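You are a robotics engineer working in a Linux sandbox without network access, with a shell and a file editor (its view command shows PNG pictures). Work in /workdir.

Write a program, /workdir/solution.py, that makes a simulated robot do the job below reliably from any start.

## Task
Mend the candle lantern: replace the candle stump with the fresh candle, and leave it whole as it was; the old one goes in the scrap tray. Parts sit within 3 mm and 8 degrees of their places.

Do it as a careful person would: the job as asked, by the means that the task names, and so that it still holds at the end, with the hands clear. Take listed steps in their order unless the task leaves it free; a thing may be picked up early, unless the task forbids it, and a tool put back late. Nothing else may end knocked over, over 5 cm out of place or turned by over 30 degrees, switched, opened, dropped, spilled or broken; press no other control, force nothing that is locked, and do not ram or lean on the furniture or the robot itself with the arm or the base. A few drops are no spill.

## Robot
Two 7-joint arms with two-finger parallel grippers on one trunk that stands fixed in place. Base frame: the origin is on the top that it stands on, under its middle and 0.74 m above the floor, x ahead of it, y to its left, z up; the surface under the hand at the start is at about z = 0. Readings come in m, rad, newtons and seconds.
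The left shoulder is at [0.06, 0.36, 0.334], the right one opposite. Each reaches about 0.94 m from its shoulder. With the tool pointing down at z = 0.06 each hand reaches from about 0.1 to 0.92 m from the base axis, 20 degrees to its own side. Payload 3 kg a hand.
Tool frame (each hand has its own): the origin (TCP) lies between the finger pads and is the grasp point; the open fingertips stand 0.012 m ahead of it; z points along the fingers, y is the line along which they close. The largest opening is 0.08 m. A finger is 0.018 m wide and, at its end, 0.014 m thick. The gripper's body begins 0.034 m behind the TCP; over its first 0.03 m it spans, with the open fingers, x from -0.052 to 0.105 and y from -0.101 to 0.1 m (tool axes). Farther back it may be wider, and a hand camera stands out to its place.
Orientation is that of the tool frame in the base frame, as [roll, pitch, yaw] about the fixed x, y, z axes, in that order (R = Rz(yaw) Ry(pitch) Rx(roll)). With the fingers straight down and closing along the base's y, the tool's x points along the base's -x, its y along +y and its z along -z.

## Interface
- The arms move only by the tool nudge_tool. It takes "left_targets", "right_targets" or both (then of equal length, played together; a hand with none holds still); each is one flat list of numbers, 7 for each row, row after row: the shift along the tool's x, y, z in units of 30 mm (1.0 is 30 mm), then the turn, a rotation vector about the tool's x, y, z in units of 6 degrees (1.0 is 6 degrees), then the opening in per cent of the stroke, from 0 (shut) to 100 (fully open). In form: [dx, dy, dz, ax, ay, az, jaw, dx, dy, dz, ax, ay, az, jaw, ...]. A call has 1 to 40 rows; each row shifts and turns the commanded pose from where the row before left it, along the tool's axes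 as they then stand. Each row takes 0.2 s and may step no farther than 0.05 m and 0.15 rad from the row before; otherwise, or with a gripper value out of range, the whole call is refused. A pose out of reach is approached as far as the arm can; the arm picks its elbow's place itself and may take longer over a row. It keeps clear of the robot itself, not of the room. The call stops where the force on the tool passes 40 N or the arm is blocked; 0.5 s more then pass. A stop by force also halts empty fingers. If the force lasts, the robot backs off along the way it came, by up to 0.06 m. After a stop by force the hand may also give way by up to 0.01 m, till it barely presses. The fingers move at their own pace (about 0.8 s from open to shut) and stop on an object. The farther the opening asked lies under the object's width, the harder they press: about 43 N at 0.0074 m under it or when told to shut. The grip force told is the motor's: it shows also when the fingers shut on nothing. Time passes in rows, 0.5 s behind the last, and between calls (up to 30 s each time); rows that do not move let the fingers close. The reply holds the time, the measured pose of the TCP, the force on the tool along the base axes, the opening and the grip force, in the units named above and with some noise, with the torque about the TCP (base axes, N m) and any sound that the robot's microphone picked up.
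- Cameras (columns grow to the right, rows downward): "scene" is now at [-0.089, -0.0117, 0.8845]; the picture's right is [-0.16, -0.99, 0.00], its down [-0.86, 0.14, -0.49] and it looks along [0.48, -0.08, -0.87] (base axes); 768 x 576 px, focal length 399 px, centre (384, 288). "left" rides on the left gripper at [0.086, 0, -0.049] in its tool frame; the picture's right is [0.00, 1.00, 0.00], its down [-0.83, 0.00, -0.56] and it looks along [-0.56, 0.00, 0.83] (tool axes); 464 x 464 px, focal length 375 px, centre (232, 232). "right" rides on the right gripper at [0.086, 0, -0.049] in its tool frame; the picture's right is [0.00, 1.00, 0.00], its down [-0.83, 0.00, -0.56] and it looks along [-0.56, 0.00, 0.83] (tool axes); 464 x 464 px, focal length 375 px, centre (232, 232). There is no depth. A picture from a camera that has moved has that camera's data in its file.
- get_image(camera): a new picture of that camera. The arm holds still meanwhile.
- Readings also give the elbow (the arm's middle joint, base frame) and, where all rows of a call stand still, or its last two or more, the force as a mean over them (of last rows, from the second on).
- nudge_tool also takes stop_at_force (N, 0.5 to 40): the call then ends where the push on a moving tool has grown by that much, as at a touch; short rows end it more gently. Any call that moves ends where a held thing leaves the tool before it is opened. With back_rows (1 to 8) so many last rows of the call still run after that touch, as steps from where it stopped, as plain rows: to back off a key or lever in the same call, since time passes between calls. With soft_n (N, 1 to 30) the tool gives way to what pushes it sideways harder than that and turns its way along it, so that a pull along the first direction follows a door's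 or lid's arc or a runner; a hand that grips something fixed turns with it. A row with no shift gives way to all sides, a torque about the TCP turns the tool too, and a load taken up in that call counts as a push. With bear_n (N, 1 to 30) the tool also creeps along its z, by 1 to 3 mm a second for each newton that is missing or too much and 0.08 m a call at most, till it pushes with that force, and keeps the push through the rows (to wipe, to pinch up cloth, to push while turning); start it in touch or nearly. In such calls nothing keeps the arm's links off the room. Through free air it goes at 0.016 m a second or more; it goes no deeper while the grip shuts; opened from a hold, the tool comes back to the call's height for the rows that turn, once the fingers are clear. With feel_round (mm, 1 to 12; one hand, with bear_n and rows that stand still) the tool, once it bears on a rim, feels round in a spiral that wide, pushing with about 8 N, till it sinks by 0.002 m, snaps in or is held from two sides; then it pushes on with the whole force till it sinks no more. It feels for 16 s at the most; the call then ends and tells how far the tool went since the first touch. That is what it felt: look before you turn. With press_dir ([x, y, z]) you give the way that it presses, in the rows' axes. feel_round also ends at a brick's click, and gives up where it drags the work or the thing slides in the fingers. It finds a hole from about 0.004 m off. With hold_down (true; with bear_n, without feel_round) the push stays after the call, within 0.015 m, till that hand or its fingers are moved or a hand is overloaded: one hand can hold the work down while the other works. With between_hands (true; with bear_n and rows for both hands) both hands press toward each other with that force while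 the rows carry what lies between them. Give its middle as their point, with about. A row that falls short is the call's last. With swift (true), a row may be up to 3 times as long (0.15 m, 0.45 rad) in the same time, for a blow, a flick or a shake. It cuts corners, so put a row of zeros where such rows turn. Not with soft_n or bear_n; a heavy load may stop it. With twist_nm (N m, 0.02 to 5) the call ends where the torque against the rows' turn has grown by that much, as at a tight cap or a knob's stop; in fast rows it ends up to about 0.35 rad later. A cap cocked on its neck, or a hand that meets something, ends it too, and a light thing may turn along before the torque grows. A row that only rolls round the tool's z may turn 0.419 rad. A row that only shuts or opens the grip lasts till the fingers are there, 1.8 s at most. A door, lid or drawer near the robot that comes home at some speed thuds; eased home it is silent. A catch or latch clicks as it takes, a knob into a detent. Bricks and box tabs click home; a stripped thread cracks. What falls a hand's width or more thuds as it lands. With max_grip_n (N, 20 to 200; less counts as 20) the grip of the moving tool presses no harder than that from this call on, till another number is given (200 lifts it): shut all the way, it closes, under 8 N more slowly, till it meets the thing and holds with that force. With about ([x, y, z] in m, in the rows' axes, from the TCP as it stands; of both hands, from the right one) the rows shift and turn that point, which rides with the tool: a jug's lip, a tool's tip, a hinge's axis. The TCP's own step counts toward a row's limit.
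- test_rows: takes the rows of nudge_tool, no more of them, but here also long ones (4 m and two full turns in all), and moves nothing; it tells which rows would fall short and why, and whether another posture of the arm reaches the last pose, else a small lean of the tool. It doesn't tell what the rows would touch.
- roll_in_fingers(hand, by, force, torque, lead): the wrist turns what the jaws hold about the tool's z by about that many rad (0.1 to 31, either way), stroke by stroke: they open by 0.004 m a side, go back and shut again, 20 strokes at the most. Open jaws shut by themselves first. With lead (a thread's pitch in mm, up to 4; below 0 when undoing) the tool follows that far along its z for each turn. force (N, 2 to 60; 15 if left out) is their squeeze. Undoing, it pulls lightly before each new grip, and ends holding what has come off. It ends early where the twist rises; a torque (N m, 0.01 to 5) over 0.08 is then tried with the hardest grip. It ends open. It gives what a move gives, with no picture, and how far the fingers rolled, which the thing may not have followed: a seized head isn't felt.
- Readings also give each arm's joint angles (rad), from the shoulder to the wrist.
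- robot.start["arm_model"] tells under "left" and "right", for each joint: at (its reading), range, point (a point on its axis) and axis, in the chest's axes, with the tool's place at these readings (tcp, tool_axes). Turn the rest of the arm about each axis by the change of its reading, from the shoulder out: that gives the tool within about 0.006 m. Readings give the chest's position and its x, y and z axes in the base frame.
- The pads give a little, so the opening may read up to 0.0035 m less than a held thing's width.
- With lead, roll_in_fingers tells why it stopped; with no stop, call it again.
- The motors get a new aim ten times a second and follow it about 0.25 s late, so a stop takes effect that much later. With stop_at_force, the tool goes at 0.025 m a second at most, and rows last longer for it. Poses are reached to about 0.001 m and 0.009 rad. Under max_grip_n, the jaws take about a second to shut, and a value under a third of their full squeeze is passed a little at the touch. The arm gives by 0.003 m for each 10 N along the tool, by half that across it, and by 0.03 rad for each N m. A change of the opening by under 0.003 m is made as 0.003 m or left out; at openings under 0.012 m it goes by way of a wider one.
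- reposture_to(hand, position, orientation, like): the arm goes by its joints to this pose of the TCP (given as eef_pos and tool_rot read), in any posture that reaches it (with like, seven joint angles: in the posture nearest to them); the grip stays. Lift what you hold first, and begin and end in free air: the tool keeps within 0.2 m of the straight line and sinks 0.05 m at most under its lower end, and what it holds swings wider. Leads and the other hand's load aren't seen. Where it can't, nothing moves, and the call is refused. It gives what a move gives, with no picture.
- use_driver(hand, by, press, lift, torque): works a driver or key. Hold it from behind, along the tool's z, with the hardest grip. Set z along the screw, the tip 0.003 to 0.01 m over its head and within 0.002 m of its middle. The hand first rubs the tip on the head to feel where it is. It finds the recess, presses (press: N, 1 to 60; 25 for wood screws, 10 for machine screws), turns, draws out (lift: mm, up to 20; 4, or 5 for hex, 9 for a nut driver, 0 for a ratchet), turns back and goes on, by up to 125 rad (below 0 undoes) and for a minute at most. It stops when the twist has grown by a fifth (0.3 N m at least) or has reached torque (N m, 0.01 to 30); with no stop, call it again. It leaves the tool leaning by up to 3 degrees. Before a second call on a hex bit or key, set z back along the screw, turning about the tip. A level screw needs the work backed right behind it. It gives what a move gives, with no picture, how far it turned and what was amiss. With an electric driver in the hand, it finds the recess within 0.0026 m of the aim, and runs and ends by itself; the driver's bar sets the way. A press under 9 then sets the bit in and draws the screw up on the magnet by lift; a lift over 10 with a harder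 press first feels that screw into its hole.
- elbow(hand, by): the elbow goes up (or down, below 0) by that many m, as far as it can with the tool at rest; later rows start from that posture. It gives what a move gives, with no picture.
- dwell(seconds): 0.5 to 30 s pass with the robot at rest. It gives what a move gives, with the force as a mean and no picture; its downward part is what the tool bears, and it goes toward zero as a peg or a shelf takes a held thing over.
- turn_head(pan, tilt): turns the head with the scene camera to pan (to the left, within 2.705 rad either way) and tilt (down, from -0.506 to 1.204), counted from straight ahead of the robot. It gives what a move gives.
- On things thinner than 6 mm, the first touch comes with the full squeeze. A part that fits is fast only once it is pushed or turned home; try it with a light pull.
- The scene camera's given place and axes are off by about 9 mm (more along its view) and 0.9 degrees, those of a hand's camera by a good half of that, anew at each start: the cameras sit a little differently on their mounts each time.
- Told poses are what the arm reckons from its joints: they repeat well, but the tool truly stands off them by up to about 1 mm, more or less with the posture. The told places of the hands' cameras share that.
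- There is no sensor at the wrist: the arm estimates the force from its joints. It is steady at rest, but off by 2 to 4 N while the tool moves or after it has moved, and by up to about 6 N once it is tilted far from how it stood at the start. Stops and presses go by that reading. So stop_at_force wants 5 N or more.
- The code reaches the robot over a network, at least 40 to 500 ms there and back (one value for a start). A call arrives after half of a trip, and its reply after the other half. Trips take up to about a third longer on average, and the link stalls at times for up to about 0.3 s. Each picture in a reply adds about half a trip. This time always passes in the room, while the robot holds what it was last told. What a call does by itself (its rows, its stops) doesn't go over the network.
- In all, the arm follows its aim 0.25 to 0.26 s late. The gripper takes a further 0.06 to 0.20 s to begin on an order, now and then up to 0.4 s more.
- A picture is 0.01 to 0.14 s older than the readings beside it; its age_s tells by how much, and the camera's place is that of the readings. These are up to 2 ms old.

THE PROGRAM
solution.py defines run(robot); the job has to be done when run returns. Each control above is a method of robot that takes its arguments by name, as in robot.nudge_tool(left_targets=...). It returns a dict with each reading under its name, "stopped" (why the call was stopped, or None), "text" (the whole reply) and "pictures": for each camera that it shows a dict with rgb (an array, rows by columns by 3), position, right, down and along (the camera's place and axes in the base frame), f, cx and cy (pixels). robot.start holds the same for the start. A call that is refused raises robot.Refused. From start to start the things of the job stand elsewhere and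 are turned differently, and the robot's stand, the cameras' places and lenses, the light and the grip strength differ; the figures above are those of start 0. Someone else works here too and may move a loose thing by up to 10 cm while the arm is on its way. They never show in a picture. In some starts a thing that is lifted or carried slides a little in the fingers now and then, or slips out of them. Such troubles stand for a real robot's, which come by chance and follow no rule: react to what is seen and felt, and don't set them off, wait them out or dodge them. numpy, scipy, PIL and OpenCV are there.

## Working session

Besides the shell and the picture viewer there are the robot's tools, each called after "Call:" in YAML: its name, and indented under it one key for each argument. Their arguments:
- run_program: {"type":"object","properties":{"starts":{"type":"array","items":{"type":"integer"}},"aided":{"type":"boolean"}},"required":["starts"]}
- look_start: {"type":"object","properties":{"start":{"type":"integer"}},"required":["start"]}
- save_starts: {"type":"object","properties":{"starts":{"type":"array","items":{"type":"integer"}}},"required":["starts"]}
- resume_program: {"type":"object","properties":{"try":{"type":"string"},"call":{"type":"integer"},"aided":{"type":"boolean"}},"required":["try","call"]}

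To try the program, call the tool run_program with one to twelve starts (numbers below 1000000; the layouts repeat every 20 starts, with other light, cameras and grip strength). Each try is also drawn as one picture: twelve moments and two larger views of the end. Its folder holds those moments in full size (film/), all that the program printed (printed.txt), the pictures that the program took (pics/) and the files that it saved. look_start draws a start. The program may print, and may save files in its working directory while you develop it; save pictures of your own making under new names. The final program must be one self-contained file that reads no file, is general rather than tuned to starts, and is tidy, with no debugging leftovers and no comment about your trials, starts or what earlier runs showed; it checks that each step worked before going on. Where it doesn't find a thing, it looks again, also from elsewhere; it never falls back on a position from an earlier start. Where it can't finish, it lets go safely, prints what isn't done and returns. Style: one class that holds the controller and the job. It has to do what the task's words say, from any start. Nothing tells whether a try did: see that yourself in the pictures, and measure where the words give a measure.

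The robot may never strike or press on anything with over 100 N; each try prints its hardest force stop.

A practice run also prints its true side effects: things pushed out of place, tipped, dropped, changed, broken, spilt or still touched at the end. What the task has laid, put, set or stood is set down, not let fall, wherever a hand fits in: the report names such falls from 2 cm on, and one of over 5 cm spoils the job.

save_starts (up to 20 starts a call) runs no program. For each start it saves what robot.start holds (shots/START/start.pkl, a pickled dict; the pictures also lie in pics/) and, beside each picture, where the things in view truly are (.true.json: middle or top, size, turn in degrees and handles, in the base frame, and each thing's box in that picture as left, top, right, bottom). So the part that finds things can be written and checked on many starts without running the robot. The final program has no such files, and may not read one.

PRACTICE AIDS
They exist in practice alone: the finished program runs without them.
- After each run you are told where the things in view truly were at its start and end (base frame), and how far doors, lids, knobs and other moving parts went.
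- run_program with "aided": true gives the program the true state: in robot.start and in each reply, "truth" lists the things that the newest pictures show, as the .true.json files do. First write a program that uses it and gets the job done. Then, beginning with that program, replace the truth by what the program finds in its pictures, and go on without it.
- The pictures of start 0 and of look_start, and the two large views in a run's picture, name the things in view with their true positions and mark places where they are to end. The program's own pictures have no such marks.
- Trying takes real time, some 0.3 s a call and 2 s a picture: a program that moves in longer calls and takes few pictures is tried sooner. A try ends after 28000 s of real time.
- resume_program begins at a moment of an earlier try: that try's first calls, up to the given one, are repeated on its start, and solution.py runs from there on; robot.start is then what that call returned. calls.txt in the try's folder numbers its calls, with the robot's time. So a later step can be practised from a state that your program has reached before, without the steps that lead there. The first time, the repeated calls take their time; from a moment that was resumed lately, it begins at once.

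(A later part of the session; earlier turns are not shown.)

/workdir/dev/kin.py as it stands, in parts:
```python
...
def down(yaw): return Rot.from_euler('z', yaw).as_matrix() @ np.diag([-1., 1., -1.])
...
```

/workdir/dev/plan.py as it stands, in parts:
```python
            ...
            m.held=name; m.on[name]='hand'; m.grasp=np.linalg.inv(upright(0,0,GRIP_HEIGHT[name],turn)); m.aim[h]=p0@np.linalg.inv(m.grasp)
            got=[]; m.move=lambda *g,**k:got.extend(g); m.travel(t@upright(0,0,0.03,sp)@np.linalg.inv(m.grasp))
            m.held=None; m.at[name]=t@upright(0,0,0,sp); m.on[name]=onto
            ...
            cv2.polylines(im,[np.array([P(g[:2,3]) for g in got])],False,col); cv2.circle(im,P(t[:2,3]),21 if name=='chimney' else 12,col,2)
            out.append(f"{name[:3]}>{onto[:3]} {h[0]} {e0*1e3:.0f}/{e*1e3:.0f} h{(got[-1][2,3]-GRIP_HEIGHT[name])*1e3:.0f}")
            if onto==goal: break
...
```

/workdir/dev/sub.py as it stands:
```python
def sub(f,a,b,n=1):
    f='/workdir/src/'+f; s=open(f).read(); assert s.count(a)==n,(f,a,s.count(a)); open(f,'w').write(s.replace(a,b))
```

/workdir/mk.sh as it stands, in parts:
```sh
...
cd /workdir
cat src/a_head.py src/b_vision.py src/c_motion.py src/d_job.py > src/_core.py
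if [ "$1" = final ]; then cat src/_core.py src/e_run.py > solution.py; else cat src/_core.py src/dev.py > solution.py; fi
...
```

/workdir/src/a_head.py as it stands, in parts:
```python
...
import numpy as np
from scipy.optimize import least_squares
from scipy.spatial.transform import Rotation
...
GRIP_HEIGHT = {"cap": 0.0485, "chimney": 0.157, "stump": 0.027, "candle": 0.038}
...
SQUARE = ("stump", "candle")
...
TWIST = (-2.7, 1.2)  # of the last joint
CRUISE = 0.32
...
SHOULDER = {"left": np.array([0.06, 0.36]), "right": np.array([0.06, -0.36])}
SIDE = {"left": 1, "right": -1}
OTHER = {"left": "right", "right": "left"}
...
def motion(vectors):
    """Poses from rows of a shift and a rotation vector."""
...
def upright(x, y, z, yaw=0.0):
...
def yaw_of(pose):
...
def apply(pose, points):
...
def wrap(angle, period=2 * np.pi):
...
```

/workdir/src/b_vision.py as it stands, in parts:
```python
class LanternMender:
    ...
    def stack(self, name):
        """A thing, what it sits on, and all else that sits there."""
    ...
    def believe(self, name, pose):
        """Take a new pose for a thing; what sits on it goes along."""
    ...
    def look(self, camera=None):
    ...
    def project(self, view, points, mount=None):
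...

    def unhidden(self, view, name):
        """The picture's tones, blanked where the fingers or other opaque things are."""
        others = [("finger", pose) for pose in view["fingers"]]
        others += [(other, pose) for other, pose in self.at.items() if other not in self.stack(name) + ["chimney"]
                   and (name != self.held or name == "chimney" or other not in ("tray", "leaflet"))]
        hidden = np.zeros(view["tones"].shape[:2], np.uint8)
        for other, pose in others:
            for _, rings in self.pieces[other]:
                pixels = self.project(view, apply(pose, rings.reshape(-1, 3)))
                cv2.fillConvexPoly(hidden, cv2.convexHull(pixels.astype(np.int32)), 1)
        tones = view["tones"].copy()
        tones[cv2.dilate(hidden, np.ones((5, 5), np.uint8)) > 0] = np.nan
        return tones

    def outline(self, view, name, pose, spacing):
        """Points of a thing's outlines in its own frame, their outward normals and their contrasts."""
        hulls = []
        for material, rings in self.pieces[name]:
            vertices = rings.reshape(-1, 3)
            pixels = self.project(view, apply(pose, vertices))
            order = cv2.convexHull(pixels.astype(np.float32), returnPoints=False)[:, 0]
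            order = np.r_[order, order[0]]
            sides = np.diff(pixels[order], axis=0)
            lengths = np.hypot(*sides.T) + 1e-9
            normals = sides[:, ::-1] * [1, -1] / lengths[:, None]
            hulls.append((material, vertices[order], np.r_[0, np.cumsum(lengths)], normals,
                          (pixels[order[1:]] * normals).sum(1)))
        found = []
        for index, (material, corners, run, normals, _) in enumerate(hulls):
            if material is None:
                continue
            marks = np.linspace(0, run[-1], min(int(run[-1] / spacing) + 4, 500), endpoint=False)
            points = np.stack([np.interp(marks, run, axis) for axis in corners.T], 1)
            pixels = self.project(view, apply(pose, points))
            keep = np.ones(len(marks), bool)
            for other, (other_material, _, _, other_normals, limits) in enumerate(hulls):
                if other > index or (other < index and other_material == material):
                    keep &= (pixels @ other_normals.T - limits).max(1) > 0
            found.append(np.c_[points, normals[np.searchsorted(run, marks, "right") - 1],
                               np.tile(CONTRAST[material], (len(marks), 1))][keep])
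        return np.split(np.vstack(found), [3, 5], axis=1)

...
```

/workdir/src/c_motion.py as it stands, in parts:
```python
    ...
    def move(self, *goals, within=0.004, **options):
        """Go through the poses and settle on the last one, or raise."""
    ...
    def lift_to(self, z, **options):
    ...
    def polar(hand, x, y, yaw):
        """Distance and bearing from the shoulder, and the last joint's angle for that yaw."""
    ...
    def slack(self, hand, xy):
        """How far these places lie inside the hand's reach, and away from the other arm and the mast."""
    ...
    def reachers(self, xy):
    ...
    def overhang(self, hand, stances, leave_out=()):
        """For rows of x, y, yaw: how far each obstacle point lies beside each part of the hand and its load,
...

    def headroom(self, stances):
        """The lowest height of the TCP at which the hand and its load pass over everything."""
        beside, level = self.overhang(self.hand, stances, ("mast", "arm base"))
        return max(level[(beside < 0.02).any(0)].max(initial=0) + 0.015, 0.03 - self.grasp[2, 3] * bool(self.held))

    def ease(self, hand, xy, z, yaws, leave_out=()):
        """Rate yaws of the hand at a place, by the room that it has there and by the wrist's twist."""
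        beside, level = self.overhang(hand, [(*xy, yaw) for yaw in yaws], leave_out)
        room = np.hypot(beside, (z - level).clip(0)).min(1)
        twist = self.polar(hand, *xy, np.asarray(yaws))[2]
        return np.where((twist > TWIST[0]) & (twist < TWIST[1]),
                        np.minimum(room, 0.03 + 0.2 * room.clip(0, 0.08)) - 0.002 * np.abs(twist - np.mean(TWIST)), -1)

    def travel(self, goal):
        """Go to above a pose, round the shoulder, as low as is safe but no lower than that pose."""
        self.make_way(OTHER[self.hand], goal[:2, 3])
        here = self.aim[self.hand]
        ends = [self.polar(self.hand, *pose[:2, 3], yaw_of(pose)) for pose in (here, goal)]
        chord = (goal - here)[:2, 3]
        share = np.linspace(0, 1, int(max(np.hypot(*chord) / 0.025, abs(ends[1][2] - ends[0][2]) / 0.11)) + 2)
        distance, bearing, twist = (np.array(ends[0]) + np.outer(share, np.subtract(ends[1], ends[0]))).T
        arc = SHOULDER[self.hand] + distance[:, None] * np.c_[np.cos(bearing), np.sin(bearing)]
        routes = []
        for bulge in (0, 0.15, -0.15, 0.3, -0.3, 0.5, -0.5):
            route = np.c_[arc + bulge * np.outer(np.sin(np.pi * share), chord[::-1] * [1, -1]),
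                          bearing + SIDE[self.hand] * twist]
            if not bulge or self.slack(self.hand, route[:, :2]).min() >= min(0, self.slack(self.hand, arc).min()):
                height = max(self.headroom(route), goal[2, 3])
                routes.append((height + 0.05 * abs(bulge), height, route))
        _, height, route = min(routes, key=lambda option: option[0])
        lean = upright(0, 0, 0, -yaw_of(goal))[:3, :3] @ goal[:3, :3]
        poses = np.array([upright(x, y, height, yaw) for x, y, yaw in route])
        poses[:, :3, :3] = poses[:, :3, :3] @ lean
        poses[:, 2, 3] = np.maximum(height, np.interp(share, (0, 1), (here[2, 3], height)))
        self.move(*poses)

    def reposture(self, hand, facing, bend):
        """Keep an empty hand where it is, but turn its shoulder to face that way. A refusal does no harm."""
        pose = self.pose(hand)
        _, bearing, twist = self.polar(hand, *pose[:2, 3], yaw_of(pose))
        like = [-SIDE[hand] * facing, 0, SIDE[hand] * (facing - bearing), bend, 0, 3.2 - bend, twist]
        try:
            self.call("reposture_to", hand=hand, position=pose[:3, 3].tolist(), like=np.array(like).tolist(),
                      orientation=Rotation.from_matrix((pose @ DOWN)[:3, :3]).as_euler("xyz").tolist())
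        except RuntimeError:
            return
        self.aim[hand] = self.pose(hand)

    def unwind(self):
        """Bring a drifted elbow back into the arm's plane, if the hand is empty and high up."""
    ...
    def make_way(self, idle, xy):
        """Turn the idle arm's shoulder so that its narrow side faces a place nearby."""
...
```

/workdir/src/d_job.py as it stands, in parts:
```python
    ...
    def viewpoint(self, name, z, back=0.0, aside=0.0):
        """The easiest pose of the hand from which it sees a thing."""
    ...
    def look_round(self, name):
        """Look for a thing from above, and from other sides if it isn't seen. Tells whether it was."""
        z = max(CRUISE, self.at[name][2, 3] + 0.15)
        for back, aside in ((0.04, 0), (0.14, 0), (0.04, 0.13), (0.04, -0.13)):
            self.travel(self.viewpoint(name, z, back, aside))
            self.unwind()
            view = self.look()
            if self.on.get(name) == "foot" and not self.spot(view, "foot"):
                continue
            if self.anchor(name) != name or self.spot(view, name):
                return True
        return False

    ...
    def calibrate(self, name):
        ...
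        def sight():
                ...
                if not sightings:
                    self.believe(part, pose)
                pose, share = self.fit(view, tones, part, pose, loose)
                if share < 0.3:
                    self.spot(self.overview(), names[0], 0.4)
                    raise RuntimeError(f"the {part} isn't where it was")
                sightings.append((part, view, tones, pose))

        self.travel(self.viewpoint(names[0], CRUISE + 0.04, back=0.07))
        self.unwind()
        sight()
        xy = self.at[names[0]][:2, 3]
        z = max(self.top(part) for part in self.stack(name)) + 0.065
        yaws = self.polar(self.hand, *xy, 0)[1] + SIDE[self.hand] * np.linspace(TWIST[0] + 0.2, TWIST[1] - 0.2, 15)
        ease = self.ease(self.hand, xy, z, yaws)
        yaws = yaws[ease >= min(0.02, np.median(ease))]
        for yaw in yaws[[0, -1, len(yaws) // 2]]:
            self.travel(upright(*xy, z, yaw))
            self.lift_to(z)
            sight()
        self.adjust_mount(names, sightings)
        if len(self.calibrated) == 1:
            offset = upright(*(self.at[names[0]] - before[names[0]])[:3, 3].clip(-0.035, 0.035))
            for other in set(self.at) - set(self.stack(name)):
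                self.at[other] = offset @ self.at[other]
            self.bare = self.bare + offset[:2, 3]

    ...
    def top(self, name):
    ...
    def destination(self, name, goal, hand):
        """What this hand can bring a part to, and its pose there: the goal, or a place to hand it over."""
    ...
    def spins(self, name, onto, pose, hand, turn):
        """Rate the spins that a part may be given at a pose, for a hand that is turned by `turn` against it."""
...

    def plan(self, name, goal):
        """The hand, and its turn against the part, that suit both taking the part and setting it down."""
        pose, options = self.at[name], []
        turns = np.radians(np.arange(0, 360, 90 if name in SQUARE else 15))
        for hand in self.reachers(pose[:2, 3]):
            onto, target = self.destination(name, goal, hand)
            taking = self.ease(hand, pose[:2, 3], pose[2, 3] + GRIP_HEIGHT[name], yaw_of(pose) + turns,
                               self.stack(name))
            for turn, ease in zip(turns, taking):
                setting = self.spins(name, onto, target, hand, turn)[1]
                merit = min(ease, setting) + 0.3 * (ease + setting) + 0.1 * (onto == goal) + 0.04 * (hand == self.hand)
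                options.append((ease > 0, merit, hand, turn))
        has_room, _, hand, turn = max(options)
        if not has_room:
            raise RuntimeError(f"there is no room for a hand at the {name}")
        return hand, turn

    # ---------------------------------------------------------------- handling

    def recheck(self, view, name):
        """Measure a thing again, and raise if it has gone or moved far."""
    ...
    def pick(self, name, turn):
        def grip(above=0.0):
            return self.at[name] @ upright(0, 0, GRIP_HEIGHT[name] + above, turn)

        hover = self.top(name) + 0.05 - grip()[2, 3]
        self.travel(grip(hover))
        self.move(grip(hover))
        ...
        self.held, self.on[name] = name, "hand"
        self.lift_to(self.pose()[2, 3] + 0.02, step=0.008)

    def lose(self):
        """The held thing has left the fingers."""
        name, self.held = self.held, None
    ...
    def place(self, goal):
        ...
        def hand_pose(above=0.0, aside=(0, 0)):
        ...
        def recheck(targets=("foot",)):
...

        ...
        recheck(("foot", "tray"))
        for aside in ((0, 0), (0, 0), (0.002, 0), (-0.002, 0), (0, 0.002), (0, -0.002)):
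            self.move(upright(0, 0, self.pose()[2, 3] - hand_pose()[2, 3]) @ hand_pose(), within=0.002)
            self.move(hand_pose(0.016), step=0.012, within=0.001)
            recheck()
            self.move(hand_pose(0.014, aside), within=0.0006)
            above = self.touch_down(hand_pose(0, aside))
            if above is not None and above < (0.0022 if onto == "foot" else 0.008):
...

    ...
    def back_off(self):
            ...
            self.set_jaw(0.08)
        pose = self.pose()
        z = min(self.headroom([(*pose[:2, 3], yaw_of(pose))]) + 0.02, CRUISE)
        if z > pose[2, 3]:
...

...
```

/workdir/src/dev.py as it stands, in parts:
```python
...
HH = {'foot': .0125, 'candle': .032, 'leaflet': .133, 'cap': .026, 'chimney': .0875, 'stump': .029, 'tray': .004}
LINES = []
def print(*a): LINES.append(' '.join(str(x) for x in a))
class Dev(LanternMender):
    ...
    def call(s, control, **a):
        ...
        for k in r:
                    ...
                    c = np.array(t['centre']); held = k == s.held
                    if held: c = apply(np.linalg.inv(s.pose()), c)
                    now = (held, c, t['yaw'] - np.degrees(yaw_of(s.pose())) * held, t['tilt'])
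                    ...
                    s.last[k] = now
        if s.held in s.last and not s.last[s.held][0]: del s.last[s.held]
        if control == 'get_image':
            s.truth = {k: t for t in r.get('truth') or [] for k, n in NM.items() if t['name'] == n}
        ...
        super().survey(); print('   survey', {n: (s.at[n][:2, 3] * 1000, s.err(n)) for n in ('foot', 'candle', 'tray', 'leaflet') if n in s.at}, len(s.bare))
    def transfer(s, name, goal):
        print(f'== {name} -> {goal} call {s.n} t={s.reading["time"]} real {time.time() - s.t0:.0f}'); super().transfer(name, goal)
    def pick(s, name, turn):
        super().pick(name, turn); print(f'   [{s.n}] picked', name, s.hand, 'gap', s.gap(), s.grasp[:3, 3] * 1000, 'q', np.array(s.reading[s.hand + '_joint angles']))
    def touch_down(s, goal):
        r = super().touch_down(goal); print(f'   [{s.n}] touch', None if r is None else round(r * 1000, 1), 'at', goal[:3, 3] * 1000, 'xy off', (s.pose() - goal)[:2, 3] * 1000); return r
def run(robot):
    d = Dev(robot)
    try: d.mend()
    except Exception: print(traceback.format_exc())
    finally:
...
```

View /tmp/m.png

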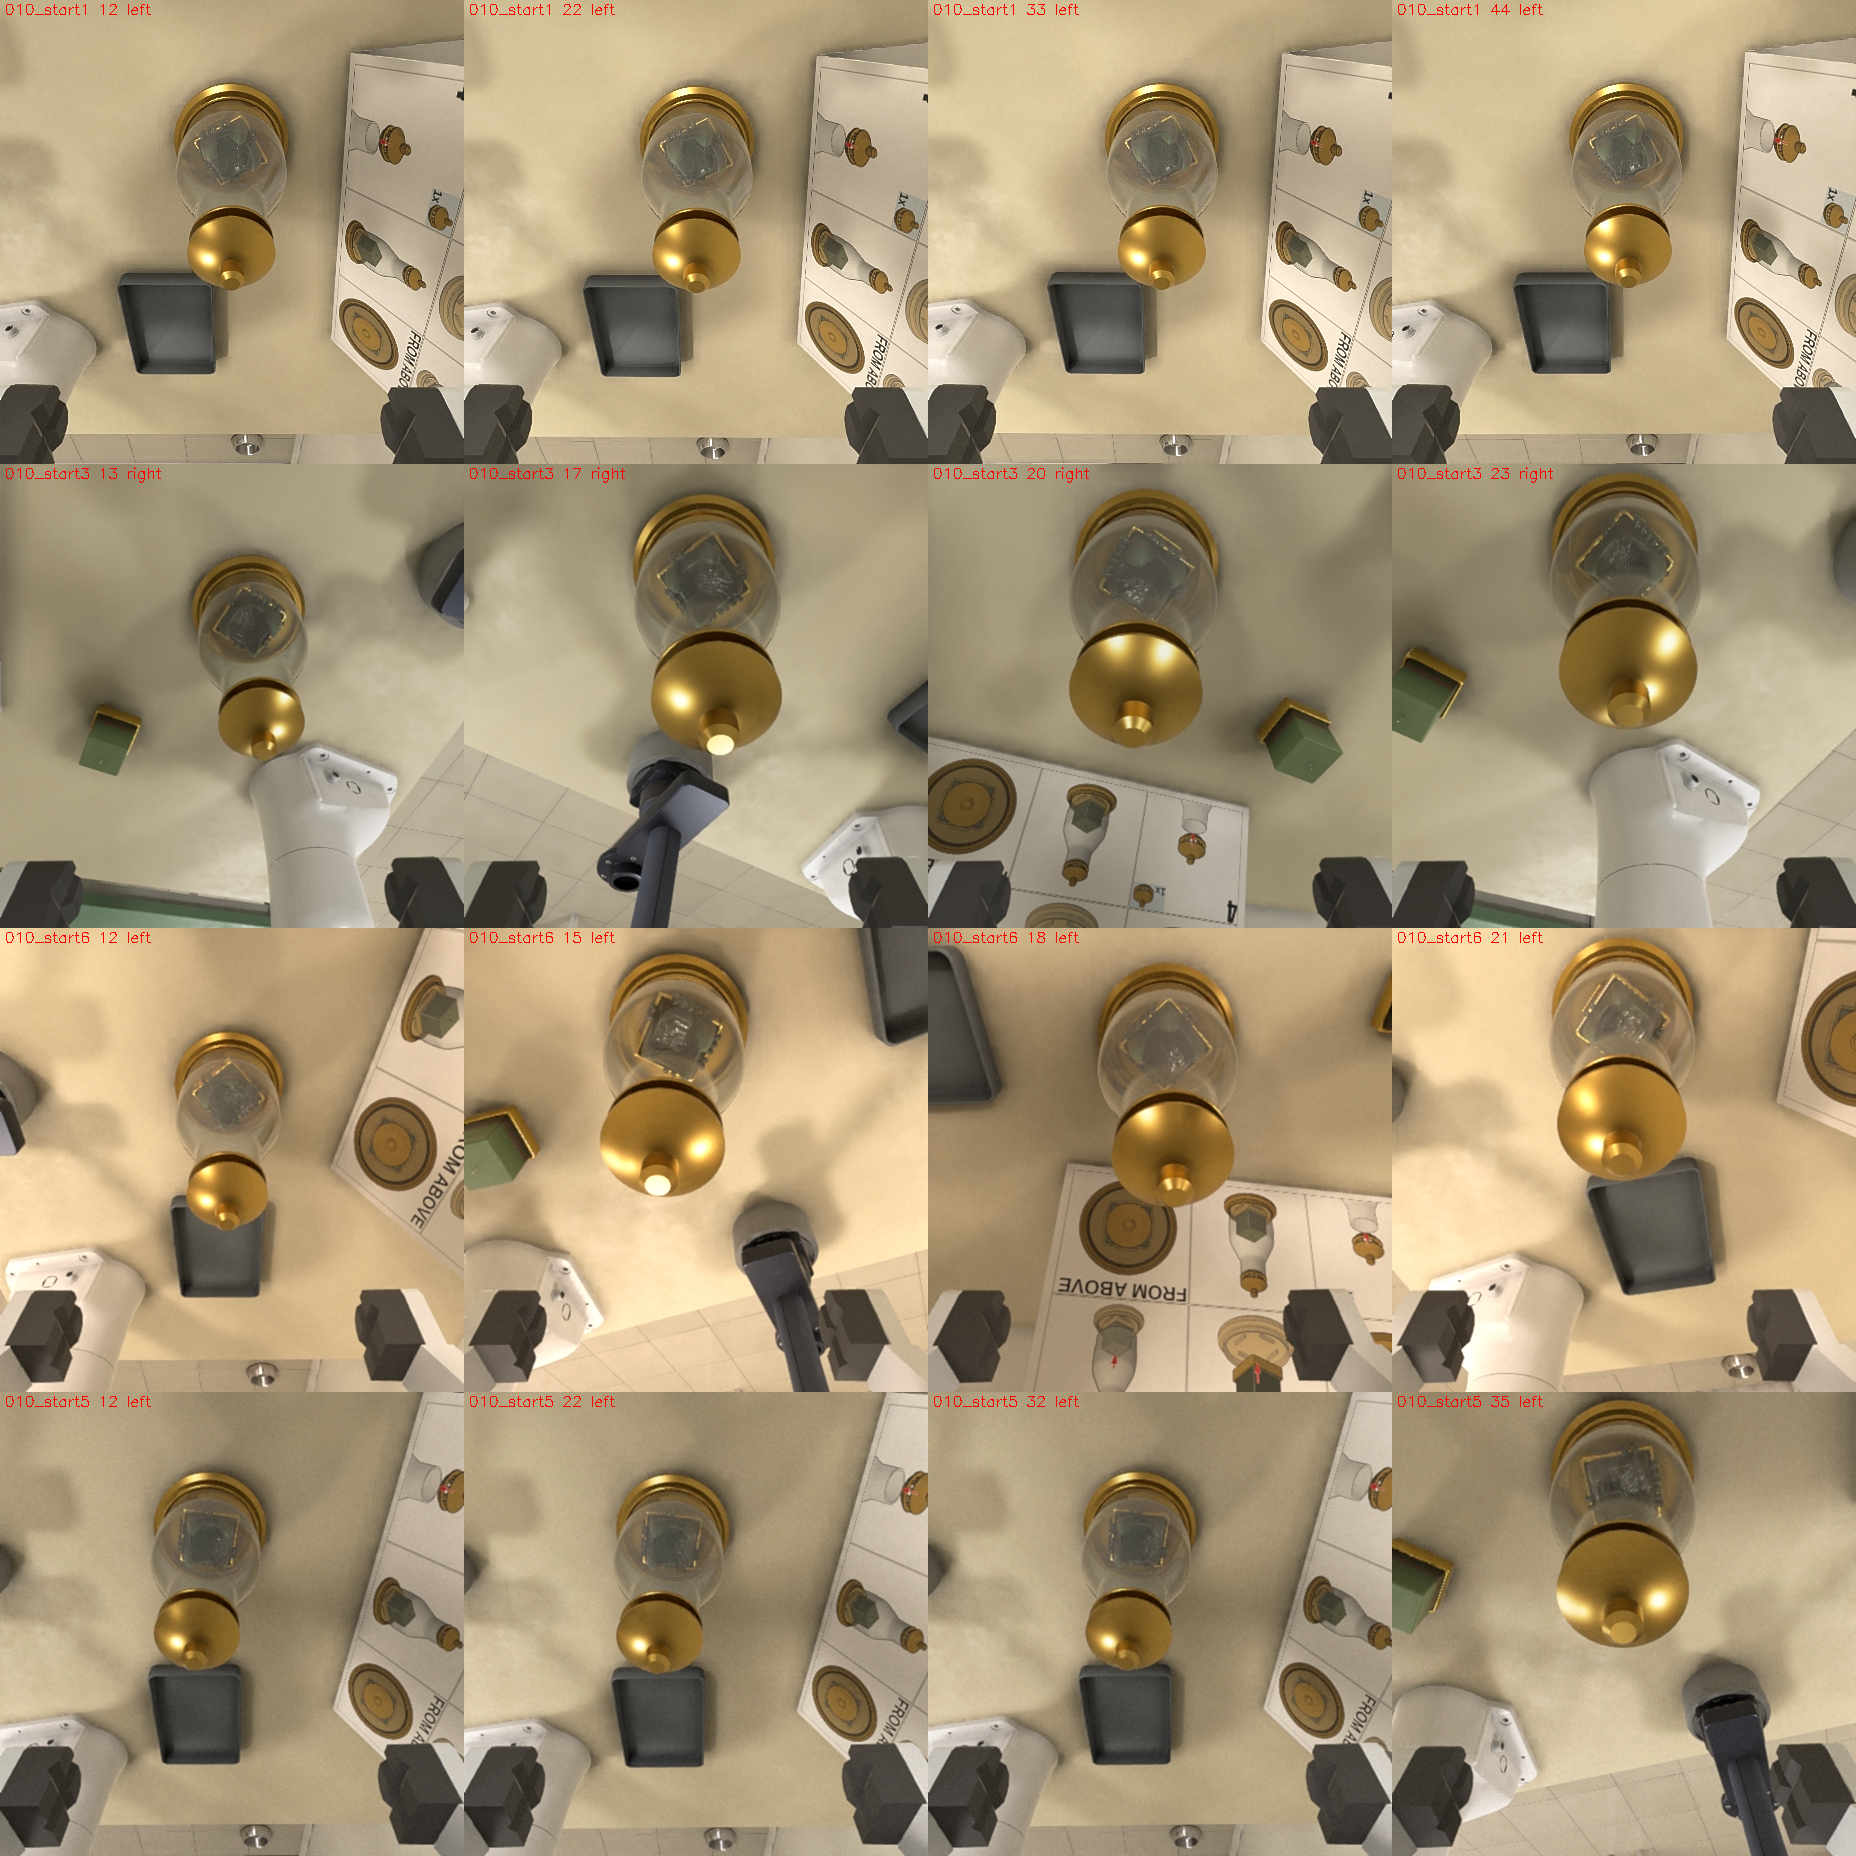

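```bash
cd /workdir && python3 - <<'E'
import sys,re; sys.path.insert(0,'dev')
from sub import sub
def between(f,a,b,new):
    f='/workdir/src/'+f; s=open(f).read(); i=s.index(a); j=s.index(b,i); open(f,'w').write(s[:i]+new+s[j:])
open('dev/sub.py','a').write('''
def between(f,a,b,new):
    f='/workdir/src/'+f; s=open(f).read(); i=s.index(a); j=s.index(b,i) if b else len(s); open(f,'w').write(s[:i]+new+s[j:])
''')
between('c_motion.py','    def headroom(','    def ease(','''    def headroom(self, stances):
        """For rows of x, y, yaw: the lowest height of the TCP at which the hand and its load clear everything."""
        beside, level = self.overhang(self.hand, stances, ("mast", "arm base"))
        floor = -self.grasp[2, 3] if self.held else 0.013
        return np.where(beside < 0.02, level, floor).max(1, initial=floor) + 0.03

''')
between('c_motion.py','    def travel(','    def reposture(','''    def travel(self, goal, within=0.004):
        """Go round the shoulder to a pose, or to as low over it as is safe. A load is carried low."""
        self.make_way(OTHER[self.hand], goal[:2, 3])
        here = self.aim[self.hand]
        ends = [self.polar(self.hand, *pose[:2, 3], yaw_of(pose)) for pose in (here, goal)]
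        chord = (goal - here)[:2, 3]
        share = np.linspace(0, 1, int(max(np.hypot(*chord) / 0.025, abs(ends[1][2] - ends[0][2]) / 0.11)) + 2)
        distance, bearing, twist = (np.array(ends[0]) + np.outer(share, np.subtract(ends[1], ends[0]))).T
        arc = SHOULDER[self.hand] + distance[:, None] * np.c_[np.cos(bearing), np.sin(bearing)]
        routes = []
        for bulge in (0, 0.15, -0.15, 0.3, -0.3, 0.5, -0.5):
            route = np.c_[arc + bulge * np.outer(np.sin(np.pi * share), chord[::-1] * [1, -1]),
                          bearing + SIDE[self.hand] * twist]
            if not bulge or self.slack(self.hand, route[:, :2]).min() >= min(0, self.slack(self.hand, arc).min()):
                heights = self.headroom(route)
                routes.append((heights.mean() + 0.05 * abs(bulge), heights, route))
        _, heights, route = min(routes, key=lambda option: option[0])
        heights = maximum_filter1d(heights, 3)
        if self.held:
            heights[-1] = max(heights[-1], goal[2, 3])
            heights = np.minimum(np.maximum.accumulate(heights), np.maximum.accumulate(heights[::-1])[::-1])
        else:
            heights = np.maximum(max(heights.max(), goal[2, 3]), np.linspace(here[2, 3], goal[2, 3], len(share)))
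        if heights[0] > here[2, 3] + 0.01:
            self.lift_to(heights[0], within=within)
        lean = upright(0, 0, 0, -yaw_of(goal))[:3, :3] @ goal[:3, :3]
        poses = np.array([upright(x, y, z, yaw) for (x, y, yaw), z in zip(route, heights)])
        poses[:, :3, :3] = poses[:, :3, :3] @ lean
        self.move(*poses, within=within)
        lowest = max(goal[2, 3], self.headroom(route[-1:])[0])
        if lowest < heights[-1] - 0.002:
            self.lift_to(lowest, within=within)

    def rise_clear(self):
        """Go straight up till the hand, and what it holds, is clear."""
        pose = self.pose()
        z = min(self.headroom([(*pose[:2, 3], yaw_of(pose))])[0], CRUISE)
        if z > pose[2, 3]:
            self.lift_to(z, step=0.015, within=0.01)

''')
sub('a_head.py','from scipy.optimize','from scipy.ndimage import maximum_filter1d\nfrom scipy.optimize')
between('b_vision.py','    def unhidden(','    def outline(','''    def unhidden(self, view, name):
        """The picture's tones, blanked where the fingers or other opaque things are, unless behind this thing."""
        eye = view["pose"][:3, 3]
        things = [(other, pose) for other, pose in self.at.items()
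                  if other == name or other not in self.stack(name) + ["chimney"]]
        things.sort(key=lambda thing: -np.linalg.norm(thing[1][:3, 3] - eye))
        hidden = np.zeros(view["tones"].shape[:2], np.uint8)
        for other, pose in things + [("finger", pose) for pose in view["fingers"]]:
            for _, rings in self.pieces[other] * (other != "chimney"):
                hull = cv2.convexHull(self.project(view, apply(pose, rings.reshape(-1, 3))).astype(np.int32))
                cv2.fillConvexPoly(hidden, hull, int(other != name))
                cv2.polylines(hidden, [hull], True, int(other != name), 25 if other == name else 5)
        tones = view["tones"].copy()
        tones[hidden > 0] = np.nan
        return tones

''')
between('d_job.py','        self.travel(self.viewpoint(names[0], CRUISE + 0.04','        self.adjust_mount(names, sightings)','''        self.travel(self.viewpoint(names[0], CRUISE + 0.04, back=0.07), within=0.02)
        self.unwind()
        sight()
        xy = self.at[names[0]][:2, 3]
        z = max(self.top(part) for part in self.stack(name)) + 0.065
        yaws = self.polar(self.hand, *xy, 0)[1] + SIDE[self.hand] * np.linspace(TWIST[0] + 0.2, TWIST[1] - 0.2, 15)
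        ease = self.ease(self.hand, xy, z, yaws)
        yaws = yaws[ease >= min(0.02, np.median(ease))]
        middle = yaws[len(yaws) // 2]
        for yaw, back, aside in ((yaws[0], 0.01, 0), (yaws[-1], 0.01, 0),
                                 (middle, 0.01, 0.04), (middle, 0.01, -0.04), (middle, 0.07, 0)):
            pose = upright(*xy, z, yaw) @ upright(-back, aside, 0)
            if self.slack(self.hand, pose[:2, 3]) > min(0, self.slack(self.hand, xy)) - 0.02:
                self.travel(pose, within=0.02)
                sight()
''')
sub('d_job.py',"            self.travel(self.viewpoint(name, z, back, aside))","            self.travel(self.viewpoint(name, z, back, aside), within=0.02)")
between('d_job.py','    def plan(','    # ---------------------------------------------------------------- handling','''    def grips(self, name, hand, leave_out=()):
        """Turns of the hand against a part, each rated. A loose square part squares up as the fingers close."""
        pose = self.at[name]
        turns = np.radians(np.arange(0, 360, 15))
        askew = np.abs(wrap(turns, np.pi / 2)) * (name in SQUARE)
        allowed = askew < (0.01 if self.on[name] == "foot" else 0.6)
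        ease = self.ease(hand, pose[:2, 3], pose[2, 3] + GRIP_HEIGHT[name], yaw_of(pose) + turns,
                         [*self.stack(name), *leave_out])
        return turns[allowed], (ease * (1 - askew))[allowed]

    def plan(self, name, goal):
        """The hand, and its turn against the part, that suit both taking the part and setting it down."""
        options = []
        for hand in self.reachers(self.at[name][:2, 3]):
            onto, target = self.destination(name, goal, hand)
            for turn, ease in zip(*self.grips(name, hand)):
                squared = turn - wrap(turn, np.pi / 2) * (name in SQUARE)
                setting = self.spins(name, onto, target, hand, squared)[1]
                merit = min(ease, setting) + 0.3 * (ease + setting) + 0.1 * (onto == goal) + 0.04 * (hand == self.hand)
                options.append((ease > 0.002, merit, hand, turn))
        has_room, _, hand, turn = max(options)
        if has_room:
            return hand, turn
        in_the_way = [part for part in ("chimney", "cap") if part != name and self.on[part] == "table"
                      and np.linalg.norm((self.at[part] - self.at[name])[:2, 3]) < 0.2]
        if in_the_way and goal != "table":
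            self.transfer(in_the_way[0], "table")
        raise RuntimeError(f"there was no room for a hand at the {name}")

''')
sub('d_job.py',"""        self.lift_to(self.pose()[2, 3] + 0.02, step=0.008)
""","""        self.lift_to(self.pose()[2, 3] + 0.02, step=0.008)
        self.rise_clear()
        self.spot_held(self.look())
""")
between('d_job.py','        for aside in ((0, 0), (0, 0), (0.002','            recheck()\n            self.move(hand_pose(0.014','''        for aside in ((0, 0), (0, 0), (0.002, 0), (-0.002, 0), (0, 0.002), (0, -0.002)):
            self.move(upright(0, 0, self.pose()[2, 3] - hand_pose()[2, 3]) @ hand_pose(), within=0.002)
            if onto == "tray":
                self.move(hand_pose(0.06))
            self.move(hand_pose(0.016), step=0.005, within=0.001, stop_at_force=8)
''')
between('d_job.py','        pose = self.pose()\n        z = min(self.headroom','    def transfer(','''        self.rise_clear()

''')
sub('dev.py',"def run(robot):\n    d = Dev(robot)","""class Truthful(Dev):
    def true_pose(s, name):
        t = s.truth.get(name)
        if not t: return None
        c = t.get('top', t.get('centre'))
        if (t.get('tilt') or 0) > 25:
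            print('TOPPLED', name, t); s.look(); s.look('scene'); raise KeyboardInterrupt
        return upright(c[0], c[1], s.at[name][2, 3], np.radians(t['yaw']))
    def spot(s, view, name, *a):
        p = s.true_pose(name)
        if p is None: print('   not in truth', name); return False
        if name == 'foot': s.spin = s.spin if s.spin is not None else yaw_of(s.at[name])
        if name in ('cap', 'chimney'): p = upright(*p[:3, 3], yaw_of(s.at[name]))
        s.believe(name, p); return True
    def spot_held(s, view):
        t = s.truth.get(s.held)
        if not t: return
        c = apply(np.linalg.inv(s.pose()), np.array(t['centre']))
        g = upright(c[0], 0, c[2] - HH[s.held], yaw_of(s.grasp))
        if t['tilt'] > 2 and abs(c[2]) > 0.015: g = motion([0, 0, 0, 0, np.sign(c[0] * c[2]) * np.radians(t['tilt']), 0]) @ upright(0, 0, -np.hypot(c[0], c[2]) - HH[s.held], yaw_of(s.grasp)) if abs(s.pose()[2, 2]) > 0.9995 else s.grasp
        s.grasp = g; s.at[s.held] = s.pose() @ g
    def scan(s, view, name, around, radius):
        p = s.true_pose(name) if view['camera'] != 'scene' else None
        return (p, 1) if p is not None else super().scan(view, name, around, radius)
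    def fit(s, view, tones, name, pose, fr):
        return (pose, 1) if view['camera'] != 'scene' else super().fit(view, tones, name, pose, fr)
    def adjust_mount(s, names, sg): s.calibrated.add(s.hand)
def run(robot):
    d = (Truthful if TRUTH else Dev)(robot)""")
sub('dev.py',"except Exception:","except BaseException:")
sub('dev.py',"LINES = []","TRUTH = True\nLINES = []")
sub('dev.py',"if held: c = apply(np.linalg.inv(s.pose()), c)","if held: c = apply(np.linalg.inv(s.pose()), c); t = dict(t, tilt=round(abs(t['tilt'] - np.degrees(np.arccos(min(1, s.pose()[2, 2]))))))")
sub('dev.py',"        if s.held in s.last and not s.last[s.held][0]: del s.last[s.held]\n","")
sub('dev.py',"super().pick(name, turn); print(f'   [{s.n}] picked'","super().pick(name, turn); print(f'   [{s.n}] picked', 'SLID' * bool(abs(s.grasp[2, 3] + GRIP_HEIGHT[name]) > 0.003)")
E
./mk.sh; cd dev; sed -i 's/got=\[\]; m.move=lambda \*g,\*\*k:got.extend(g)/got=[]; m.lift_to=lambda *a,**k:None; m.move=lambda *g,**k:got.extend(g)/; s/h{(got\[-1\]\[2,3\]/h{(max(g[2,3] for g in got)/' plan.py; python3 plan.py
```

```text
1020 solution.py
0 cap>tab r 46/51 h221 | chi>tab r 46/54 h104 | stu>tra l 43/20 h56 | can>foo l 42/44 h55 | chi>foo r 46/54 h110 | cap>foo r 42/55 h221
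1 cap>tab l 45/53 h221 | chi>tab l 46/52 h104 | stu>tra l 40/17 h56 | can>foo r 29/43 h55 | chi>foo r 27/55 h110 | cap>foo l 44/55 h221
2 cap>tab l 45/48 h221 | chi>tab l 46/55 h104 | stu>tra l 41/36 h56 | can>foo r 38/42 h55 | chi>foo l 46/54 h110 | cap>foo l 38/55 h221
3 cap>tab r 46/51 h221 | chi>tab r 45/53 h104 | stu>tab r 40/36 h55 | stu>tra l 19/36 h56 | can>foo r 43/41 h55 | chi>foo r 46/54 h110 | cap>foo r 41/55 h221
4 cap>tab l 46/39 h221 | chi>tab l 46/54 h104 | stu>tra l 41/17 h56 | can>foo l 41/44 h55 | chi>foo l 46/55 h110 | cap>foo l 37/55 h221
5 cap>tab l 45/47 h221 | chi>tab l 46/54 h104 | stu>tra l 46/36 h56 | can>foo r 40/45 h55 | chi>foo l 45/55 h110 | cap>foo l 46/54 h221
6 cap>tab l 44/42 h221 | chi>tab l 46/54 h104 | stu>tra l 44/36 h56 | can>foo r 42/45 h55 | chi>foo l 46/54 h110 | cap>foo l 32/54 h221
7 cap>tab l 46/47 h221 | chi>tab l 46/53 h104 | stu>tra l 44/36 h56 | can>foo l 38/45 h55 | chi>foo l 44/55 h110 | cap>foo l 37/56 h221
8 cap>tab r 46/51 h221 | chi>tab r 46/54 h104 | stu>tra r 40/16 h56 | can>foo r 45/45 h55 | chi>foo r 46/54 h110 | cap>foo r 41/55 h221
9 cap>tab l 46/43 h221 | chi>tab l 46/53 h104 | stu>tra l 35/36 h56 | can>foo l 39/43 h55 | chi>foo l 43/56 h110 | cap>foo l 33/56 h221
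10 cap>tab l 40/49 h221 | chi>tab l 40/54 h104 | stu>tra l 37/14 h56 | can>foo l 42/37 h61 | chi>foo l 46/48 h110 | cap>foo l 41/50 h221
11 cap>tab l 45/48 h221 | chi>tab l 46/55 h104 | stu>tra l 38/36 h56 | can>foo r 40/41 h55 | chi>foo l 46/55 h110 | cap>foo l 40/53 h221
12 cap>tab l 45/48 h221 | chi>tab l 46/53 h104 | stu>tra l 45/36 h56 | can>foo l 41/46 h55 | chi>foo l 46/54 h110 | cap>foo l 38/55 h221
13 cap>tab l 46/34 h221 | chi>tab l 46/54 h104 | stu>tra l 40/20 h56 | can>foo r 43/41 h55 | chi>foo l 46/54 h110 | cap>foo l 24/56 h221
14 cap>tab l 41/49 h221 | chi>tab l 41/46 h104 | stu>tra l 28/36 h56 | can>foo l 41/35 h55 | chi>foo l 46/51 h110 | cap>foo l 39/51 h221
15 cap>tab l 46/53 h221 | chi>tab l 45/56 h104 | stu>tra l 43/14 h56 | can>foo r 24/41 h55 | chi>foo r 41/52 h110 | cap>foo r 24/52 h221
16 cap>tab r 46/53 h221 | chi>tab r 46/54 h104 | stu>tab r 43/37 h55 | stu>tra l 38/36 h56 | can>foo r 38/44 h55 | chi>foo r 46/54 h110 | cap>foo r 45/55 h221
17 cap>tab l 43/40 h221 | chi>tab l 46/54 h104 | stu>tra l 45/36 h56 | can>foo l 45/45 h55 | chi>foo l 44/56 h110 | cap>foo l 30/53 h221
18 cap>tab r 35/41 h221 | chi>tab r 35/53 h104 | stu>tra r 32/16 h82 | can>foo r 39/32 h55 | chi>foo r 43/45 h110 | cap>foo r 39/45 h221
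19 cap>tab l 43/46 h221 | chi>tab l 46/54 h104 | stu>tra l 24/36 h56 | can>foo r 39/45 h55 | chi>foo l 46/54 h110 | cap>foo l 36/53 h221
```

Call:
run_program:
  starts: [0,1,2,3,5,6,7,8,9,10]
  aided: true

```text
start 0: the program ran to its end; ended at 491 s after 236 calls; force stops 0; side effects: none; picture: runs/011_start0/film.png
truly, at the start (base frame, m): lantern foot middle [0.251, 0.001, 0.013], turned -43.0 degrees; fresh candle middle [0.362, 0.239, 0.032], turned 156.0 degrees; glass chimney middle [0.251, 0.001, 0.104], turned -43.0 degrees; smoke cap middle [0.251, 0.001, 0.209], turned -43.0 degrees; candle stump middle [0.251, 0.001, 0.045], turned -43.0 degrees; scrap tray top [0.31, -0.36, 0.004], turned -90.0 degrees; leaflet middle [0.604, 0.012, 0.133], turned -72.0 degrees
truly, at the end (base frame, m): lantern foot middle [0.251, 0.001, 0.013], turned -43.0 degrees; fresh candle middle [0.251, 0.001, 0.048], turned 47.0 degrees; glass chimney middle [0.251, 0.001, 0.104], turned 1.0 degrees; smoke cap middle [0.252, 0.002, 0.209], turned 0.0 degrees; candle stump middle [0.309, -0.335, 0.033], turned -59.0 degrees

start 1: the program ran to its end; ended at 216 s after 155 calls; force stops 0; side effects: none; picture: runs/011_start1/film.png
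truly, at the start (base frame, m): lantern foot middle [0.349, -0.02, 0.013], turned -151.0 degrees; fresh candle middle [0.194, 0.221, 0.032], turned -85.0 degrees; glass chimney middle [0.349, -0.02, 0.104], turned -151.0 degrees; smoke cap middle [0.349, -0.02, 0.209], turned -151.0 degrees; candle stump middle [0.349, -0.02, 0.045], turned -151.0 degrees; scrap tray top [0.26, -0.31, 0.004], turned -90.0 degrees; leaflet middle [0.583, -0.128, 0.133], turned -84.0 degrees; scrap tray middle [0.26, -0.31, 0.013], turned -90.0 degrees
truly, at the end (base frame, m): lantern foot middle [0.349, -0.02, 0.013], turned -151.0 degrees; fresh candle middle [0.194, 0.221, 0.032], turned -85.0 degrees; smoke cap middle [0.363, 0.165, 0.026], turned -151.0 degrees; candle stump middle [0.259, -0.276, 0.033], turned -45.0 degrees; scrap tray top [0.26, -0.31, 0.004], turned -90.0 degrees; scrap tray middle [0.26, -0.31, 0.013], turned -90.0 degrees

start 2: the program ran to its end; ended at 374 s after 222 calls; force stops 0; side effects: none; picture: runs/011_start2/film.png
truly, at the start (base frame, m): lantern foot middle [0.394, 0.107, 0.013], turned -97.0 degrees; fresh candle middle [0.22, 0.229, 0.032], turned 24.0 degrees; glass chimney middle [0.394, 0.107, 0.104], turned -97.0 degrees; smoke cap middle [0.394, 0.107, 0.209], turned -97.0 degrees; candle stump middle [0.394, 0.107, 0.045], turned -97.0 degrees; scrap tray top [0.31, -0.21, 0.004], turned -90.0 degrees; leaflet middle [0.615, 0.141, 0.133], turned -89.0 degrees
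truly, at the end (base frame, m): lantern foot middle [0.394, 0.107, 0.013], turned -97.0 degrees; fresh candle middle [0.394, 0.108, 0.048], turned -7.0 degrees; glass chimney middle [0.394, 0.108, 0.104], turned 0.0 degrees; smoke cap middle [0.394, 0.108, 0.209], turned 0.0 degrees; candle stump middle [0.31, -0.21, 0.033], turned -75.0 degrees; leaflet middle [0.615, 0.141, 0.133], turned -89.0 degrees

start 3: the program ran to its end; ended at 422 s after 258 calls; force stops 0; side effects: none; picture: runs/011_start3/film.png
truly, at the start (base frame, m): lantern foot middle [0.211, 0.102, 0.013], turned -108.0 degrees; fresh candle middle [0.34, 0.306, 0.032], turned -11.0 degrees; glass chimney middle [0.211, 0.102, 0.104], turned -108.0 degrees; smoke cap middle [0.211, 0.102, 0.209], turned -108.0 degrees; candle stump middle [0.211, 0.102, 0.045], turned -108.0 degrees; scrap tray top [0.26, -0.26, 0.004], turned -90.0 degrees; leaflet middle [0.57, 0.099, 0.133], turned -93.0 degrees
truly, at the end (base frame, m): lantern foot middle [0.211, 0.102, 0.013], turned -108.0 degrees; fresh candle middle [0.211, 0.102, 0.048], turned 72.0 degrees; glass chimney middle [0.21, 0.102, 0.104], turned 0.0 degrees; smoke cap middle [0.21, 0.102, 0.209], turned 0.0 degrees; candle stump middle [0.261, -0.26, 0.033], turned 105.0 degrees; scrap tray top [0.26, -0.26, 0.004], turned -90.0 degrees

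start 5: the program ran to its end; ended at 445 s after 316 calls; force stops 0; side effects: lantern stump was dropped, not set down; picture: runs/011_start5/film.png
truly, at the start (base frame, m): lantern foot middle [0.288, 0.037, 0.013], turned -98.0 degrees; fresh candle middle [0.268, 0.263, 0.032], turned -138.0 degrees; glass chimney middle [0.288, 0.037, 0.104], turned -98.0 degrees; smoke cap middle [0.288, 0.037, 0.209], turned -98.0 degrees; candle stump middle [0.288, 0.037, 0.045], turned -98.0 degrees; scrap tray top [0.26, -0.26, 0.004], turned -90.0 degrees; leaflet middle [0.575, -0.046, 0.133], turned -93.0 degrees
truly, at the end (base frame, m): lantern foot middle [0.288, 0.037, 0.013], turned -98.0 degrees; fresh candle middle [0.288, 0.037, 0.048], turned 172.0 degrees; glass chimney middle [0.288, 0.037, 0.104], turned 0.0 degrees; smoke cap middle [0.288, 0.036, 0.209], turned -135.0 degrees; candle stump middle [0.26, -0.26, 0.033], turned -75.0 degrees; scrap tray top [0.26, -0.26, 0.004], turned -90.0 degrees; leaflet middle [0.575, -0.046, 0.133], turned -93.0 degrees

start 6: the program ran to its end; ended at 276 s after 155 calls; force stops 0; side effects: none; picture: runs/011_start6/film.png
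truly, at the start (base frame, m): lantern foot middle [0.277, 0.003, 0.013], turned -50.0 degrees; fresh candle middle [0.253, 0.222, 0.032], turned 171.0 degrees; glass chimney middle [0.277, 0.003, 0.104], turned -50.0 degrees; smoke cap middle [0.277, 0.003, 0.209], turned -50.0 degrees; candle stump middle [0.277, 0.003, 0.045], turned -50.0 degrees; scrap tray top [0.26, -0.26, 0.004], turned -90.0 degrees; leaflet middle [0.544, 0.077, 0.133], turned -100.0 degrees
truly, at the end (base frame, m): lantern foot middle [0.277, 0.003, 0.013], turned -50.0 degrees; fresh candle middle [0.253, 0.222, 0.032], turned 171.0 degrees; glass chimney middle [0.399, 0.395, 0.088], turned -50.0 degrees; smoke cap middle [0.458, -0.244, 0.026], turned -50.0 degrees; candle stump middle [0.26, -0.26, 0.033], turned 15.0 degrees; scrap tray top [0.26, -0.26, 0.004], turned -90.0 degrees; scrap tray middle [0.26, -0.26, 0.013], turned -90.0 degrees

start 7: the program ran to its end; ended at 232 s after 152 calls; force stops 0; side effects: none; picture: runs/011_start7/film.png
truly, at the start (base frame, m): lantern foot middle [0.322, -0.012, 0.013], turned -102.0 degrees; fresh candle middle [0.345, 0.255, 0.032], turned -117.0 degrees; glass chimney middle [0.322, -0.012, 0.104], turned -102.0 degrees; smoke cap middle [0.322, -0.012, 0.209], turned -102.0 degrees; candle stump middle [0.322, -0.012, 0.045], turned -102.0 degrees; scrap tray top [0.31, -0.31, 0.004], turned -90.0 degrees; leaflet middle [0.564, 0.026, 0.133], turned -89.0 degrees
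truly, at the end (base frame, m): lantern foot middle [0.322, -0.012, 0.013], turned -102.0 degrees; fresh candle middle [0.345, 0.255, 0.032], turned -117.0 degrees; glass chimney middle [0.554, 0.358, 0.088], turned -102.0 degrees; smoke cap middle [0.175, -0.122, 0.026], turned -102.0 degrees; candle stump middle [0.175, 0.037, 0.029], turned -160.0 degrees; scrap tray top [0.31, -0.31, 0.004], turned -90.0 degrees

start 8: the program ran to its end; ended at 326 s after 192 calls; force stops 0; side effects: none; picture: runs/011_start8/film.png
truly, at the start (base frame, m): lantern foot middle [0.362, 0.271, 0.013], turned -97.0 degrees; fresh candle middle [0.248, 0.109, 0.032], turned 177.0 degrees; glass chimney middle [0.362, 0.271, 0.104], turned -97.0 degrees; smoke cap middle [0.362, 0.271, 0.209], turned -97.0 degrees; candle stump middle [0.362, 0.271, 0.045], turned -97.0 degrees; scrap tray top [0.31, -0.21, 0.004], turned -90.0 degrees; leaflet middle [0.596, 0.158, 0.133], turned -96.0 degrees
truly, at the end (base frame, m): lantern foot middle [0.362, 0.271, 0.013], turned -97.0 degrees; fresh candle middle [0.361, 0.271, 0.048], turned 173.0 degrees; glass chimney middle [0.362, 0.272, 0.104], turned 0.0 degrees; smoke cap middle [0.362, 0.272, 0.209], turned 0.0 degrees; candle stump middle [0.309, -0.175, 0.033], turned -45.0 degrees; scrap tray top [0.31, -0.21, 0.004], turned -90.0 degrees; leaflet middle [0.596, 0.158, 0.133], turned -96.0 degrees

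start 9: the program ran to its end; ended at 228 s after 136 calls; force stops 0; side effects: lantern stump is still touched; picture: runs/011_start9/film.png
truly, at the start (base frame, m): lantern foot middle [0.355, 0.017, 0.013], turned -13.0 degrees; fresh candle middle [0.367, 0.185, 0.032], turned 137.0 degrees; glass chimney middle [0.355, 0.017, 0.104], turned -13.0 degrees; smoke cap middle [0.355, 0.017, 0.209], turned -13.0 degrees; candle stump middle [0.355, 0.017, 0.045], turned -13.0 degrees; scrap tray top [0.31, -0.31, 0.004], turned -90.0 degrees; leaflet middle [0.579, -0.059, 0.133], turned -81.0 degrees
truly, at the end (base frame, m): lantern foot middle [0.355, 0.017, 0.013], turned -13.0 degrees; glass chimney middle [0.578, 0.276, 0.088], turned -13.0 degrees; smoke cap middle [0.142, 0.018, 0.026], turned 42.0 degrees; candle stump middle [0.18, 0.038, 0.058], turned -70.0 degrees; scrap tray top [0.31, -0.31, 0.004], turned -90.0 degrees; scrap tray middle [0.31, -0.31, 0.013], turned -90.0 degrees; leaflet middle [0.579, -0.059, 0.133], turned -81.0 degrees

start 10: the program ran to its end; ended at 352 s after 210 calls; force stops 0; side effects: none; picture: runs/011_start10/film.png
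truly, at the start (base frame, m): lantern foot middle [0.176, -0.106, 0.013], turned -114.0 degrees; fresh candle middle [0.316, 0.174, 0.032], turned -78.0 degrees; glass chimney middle [0.176, -0.106, 0.104], turned -114.0 degrees; smoke cap middle [0.176, -0.106, 0.209], turned -114.0 degrees; candle stump middle [0.176, -0.106, 0.045], turned -114.0 degrees; leaflet middle [0.524, -0.14, 0.133], turned -109.0 degrees; scrap tray middle [0.26, -0.41, 0.013], turned -90.0 degrees
truly, at the end (base frame, m): lantern foot middle [0.176, -0.106, 0.013], turned -114.0 degrees; fresh candle middle [0.176, -0.106, 0.048], turned 156.0 degrees; glass chimney middle [0.176, -0.107, 0.104], turned 0.0 degrees; smoke cap middle [0.176, -0.108, 0.209], turned 1.0 degrees; candle stump middle [0.261, -0.376, 0.033], turned -134.0 degrees; scrap tray top [0.26, -0.41, 0.004], turned -90.0 degrees
```

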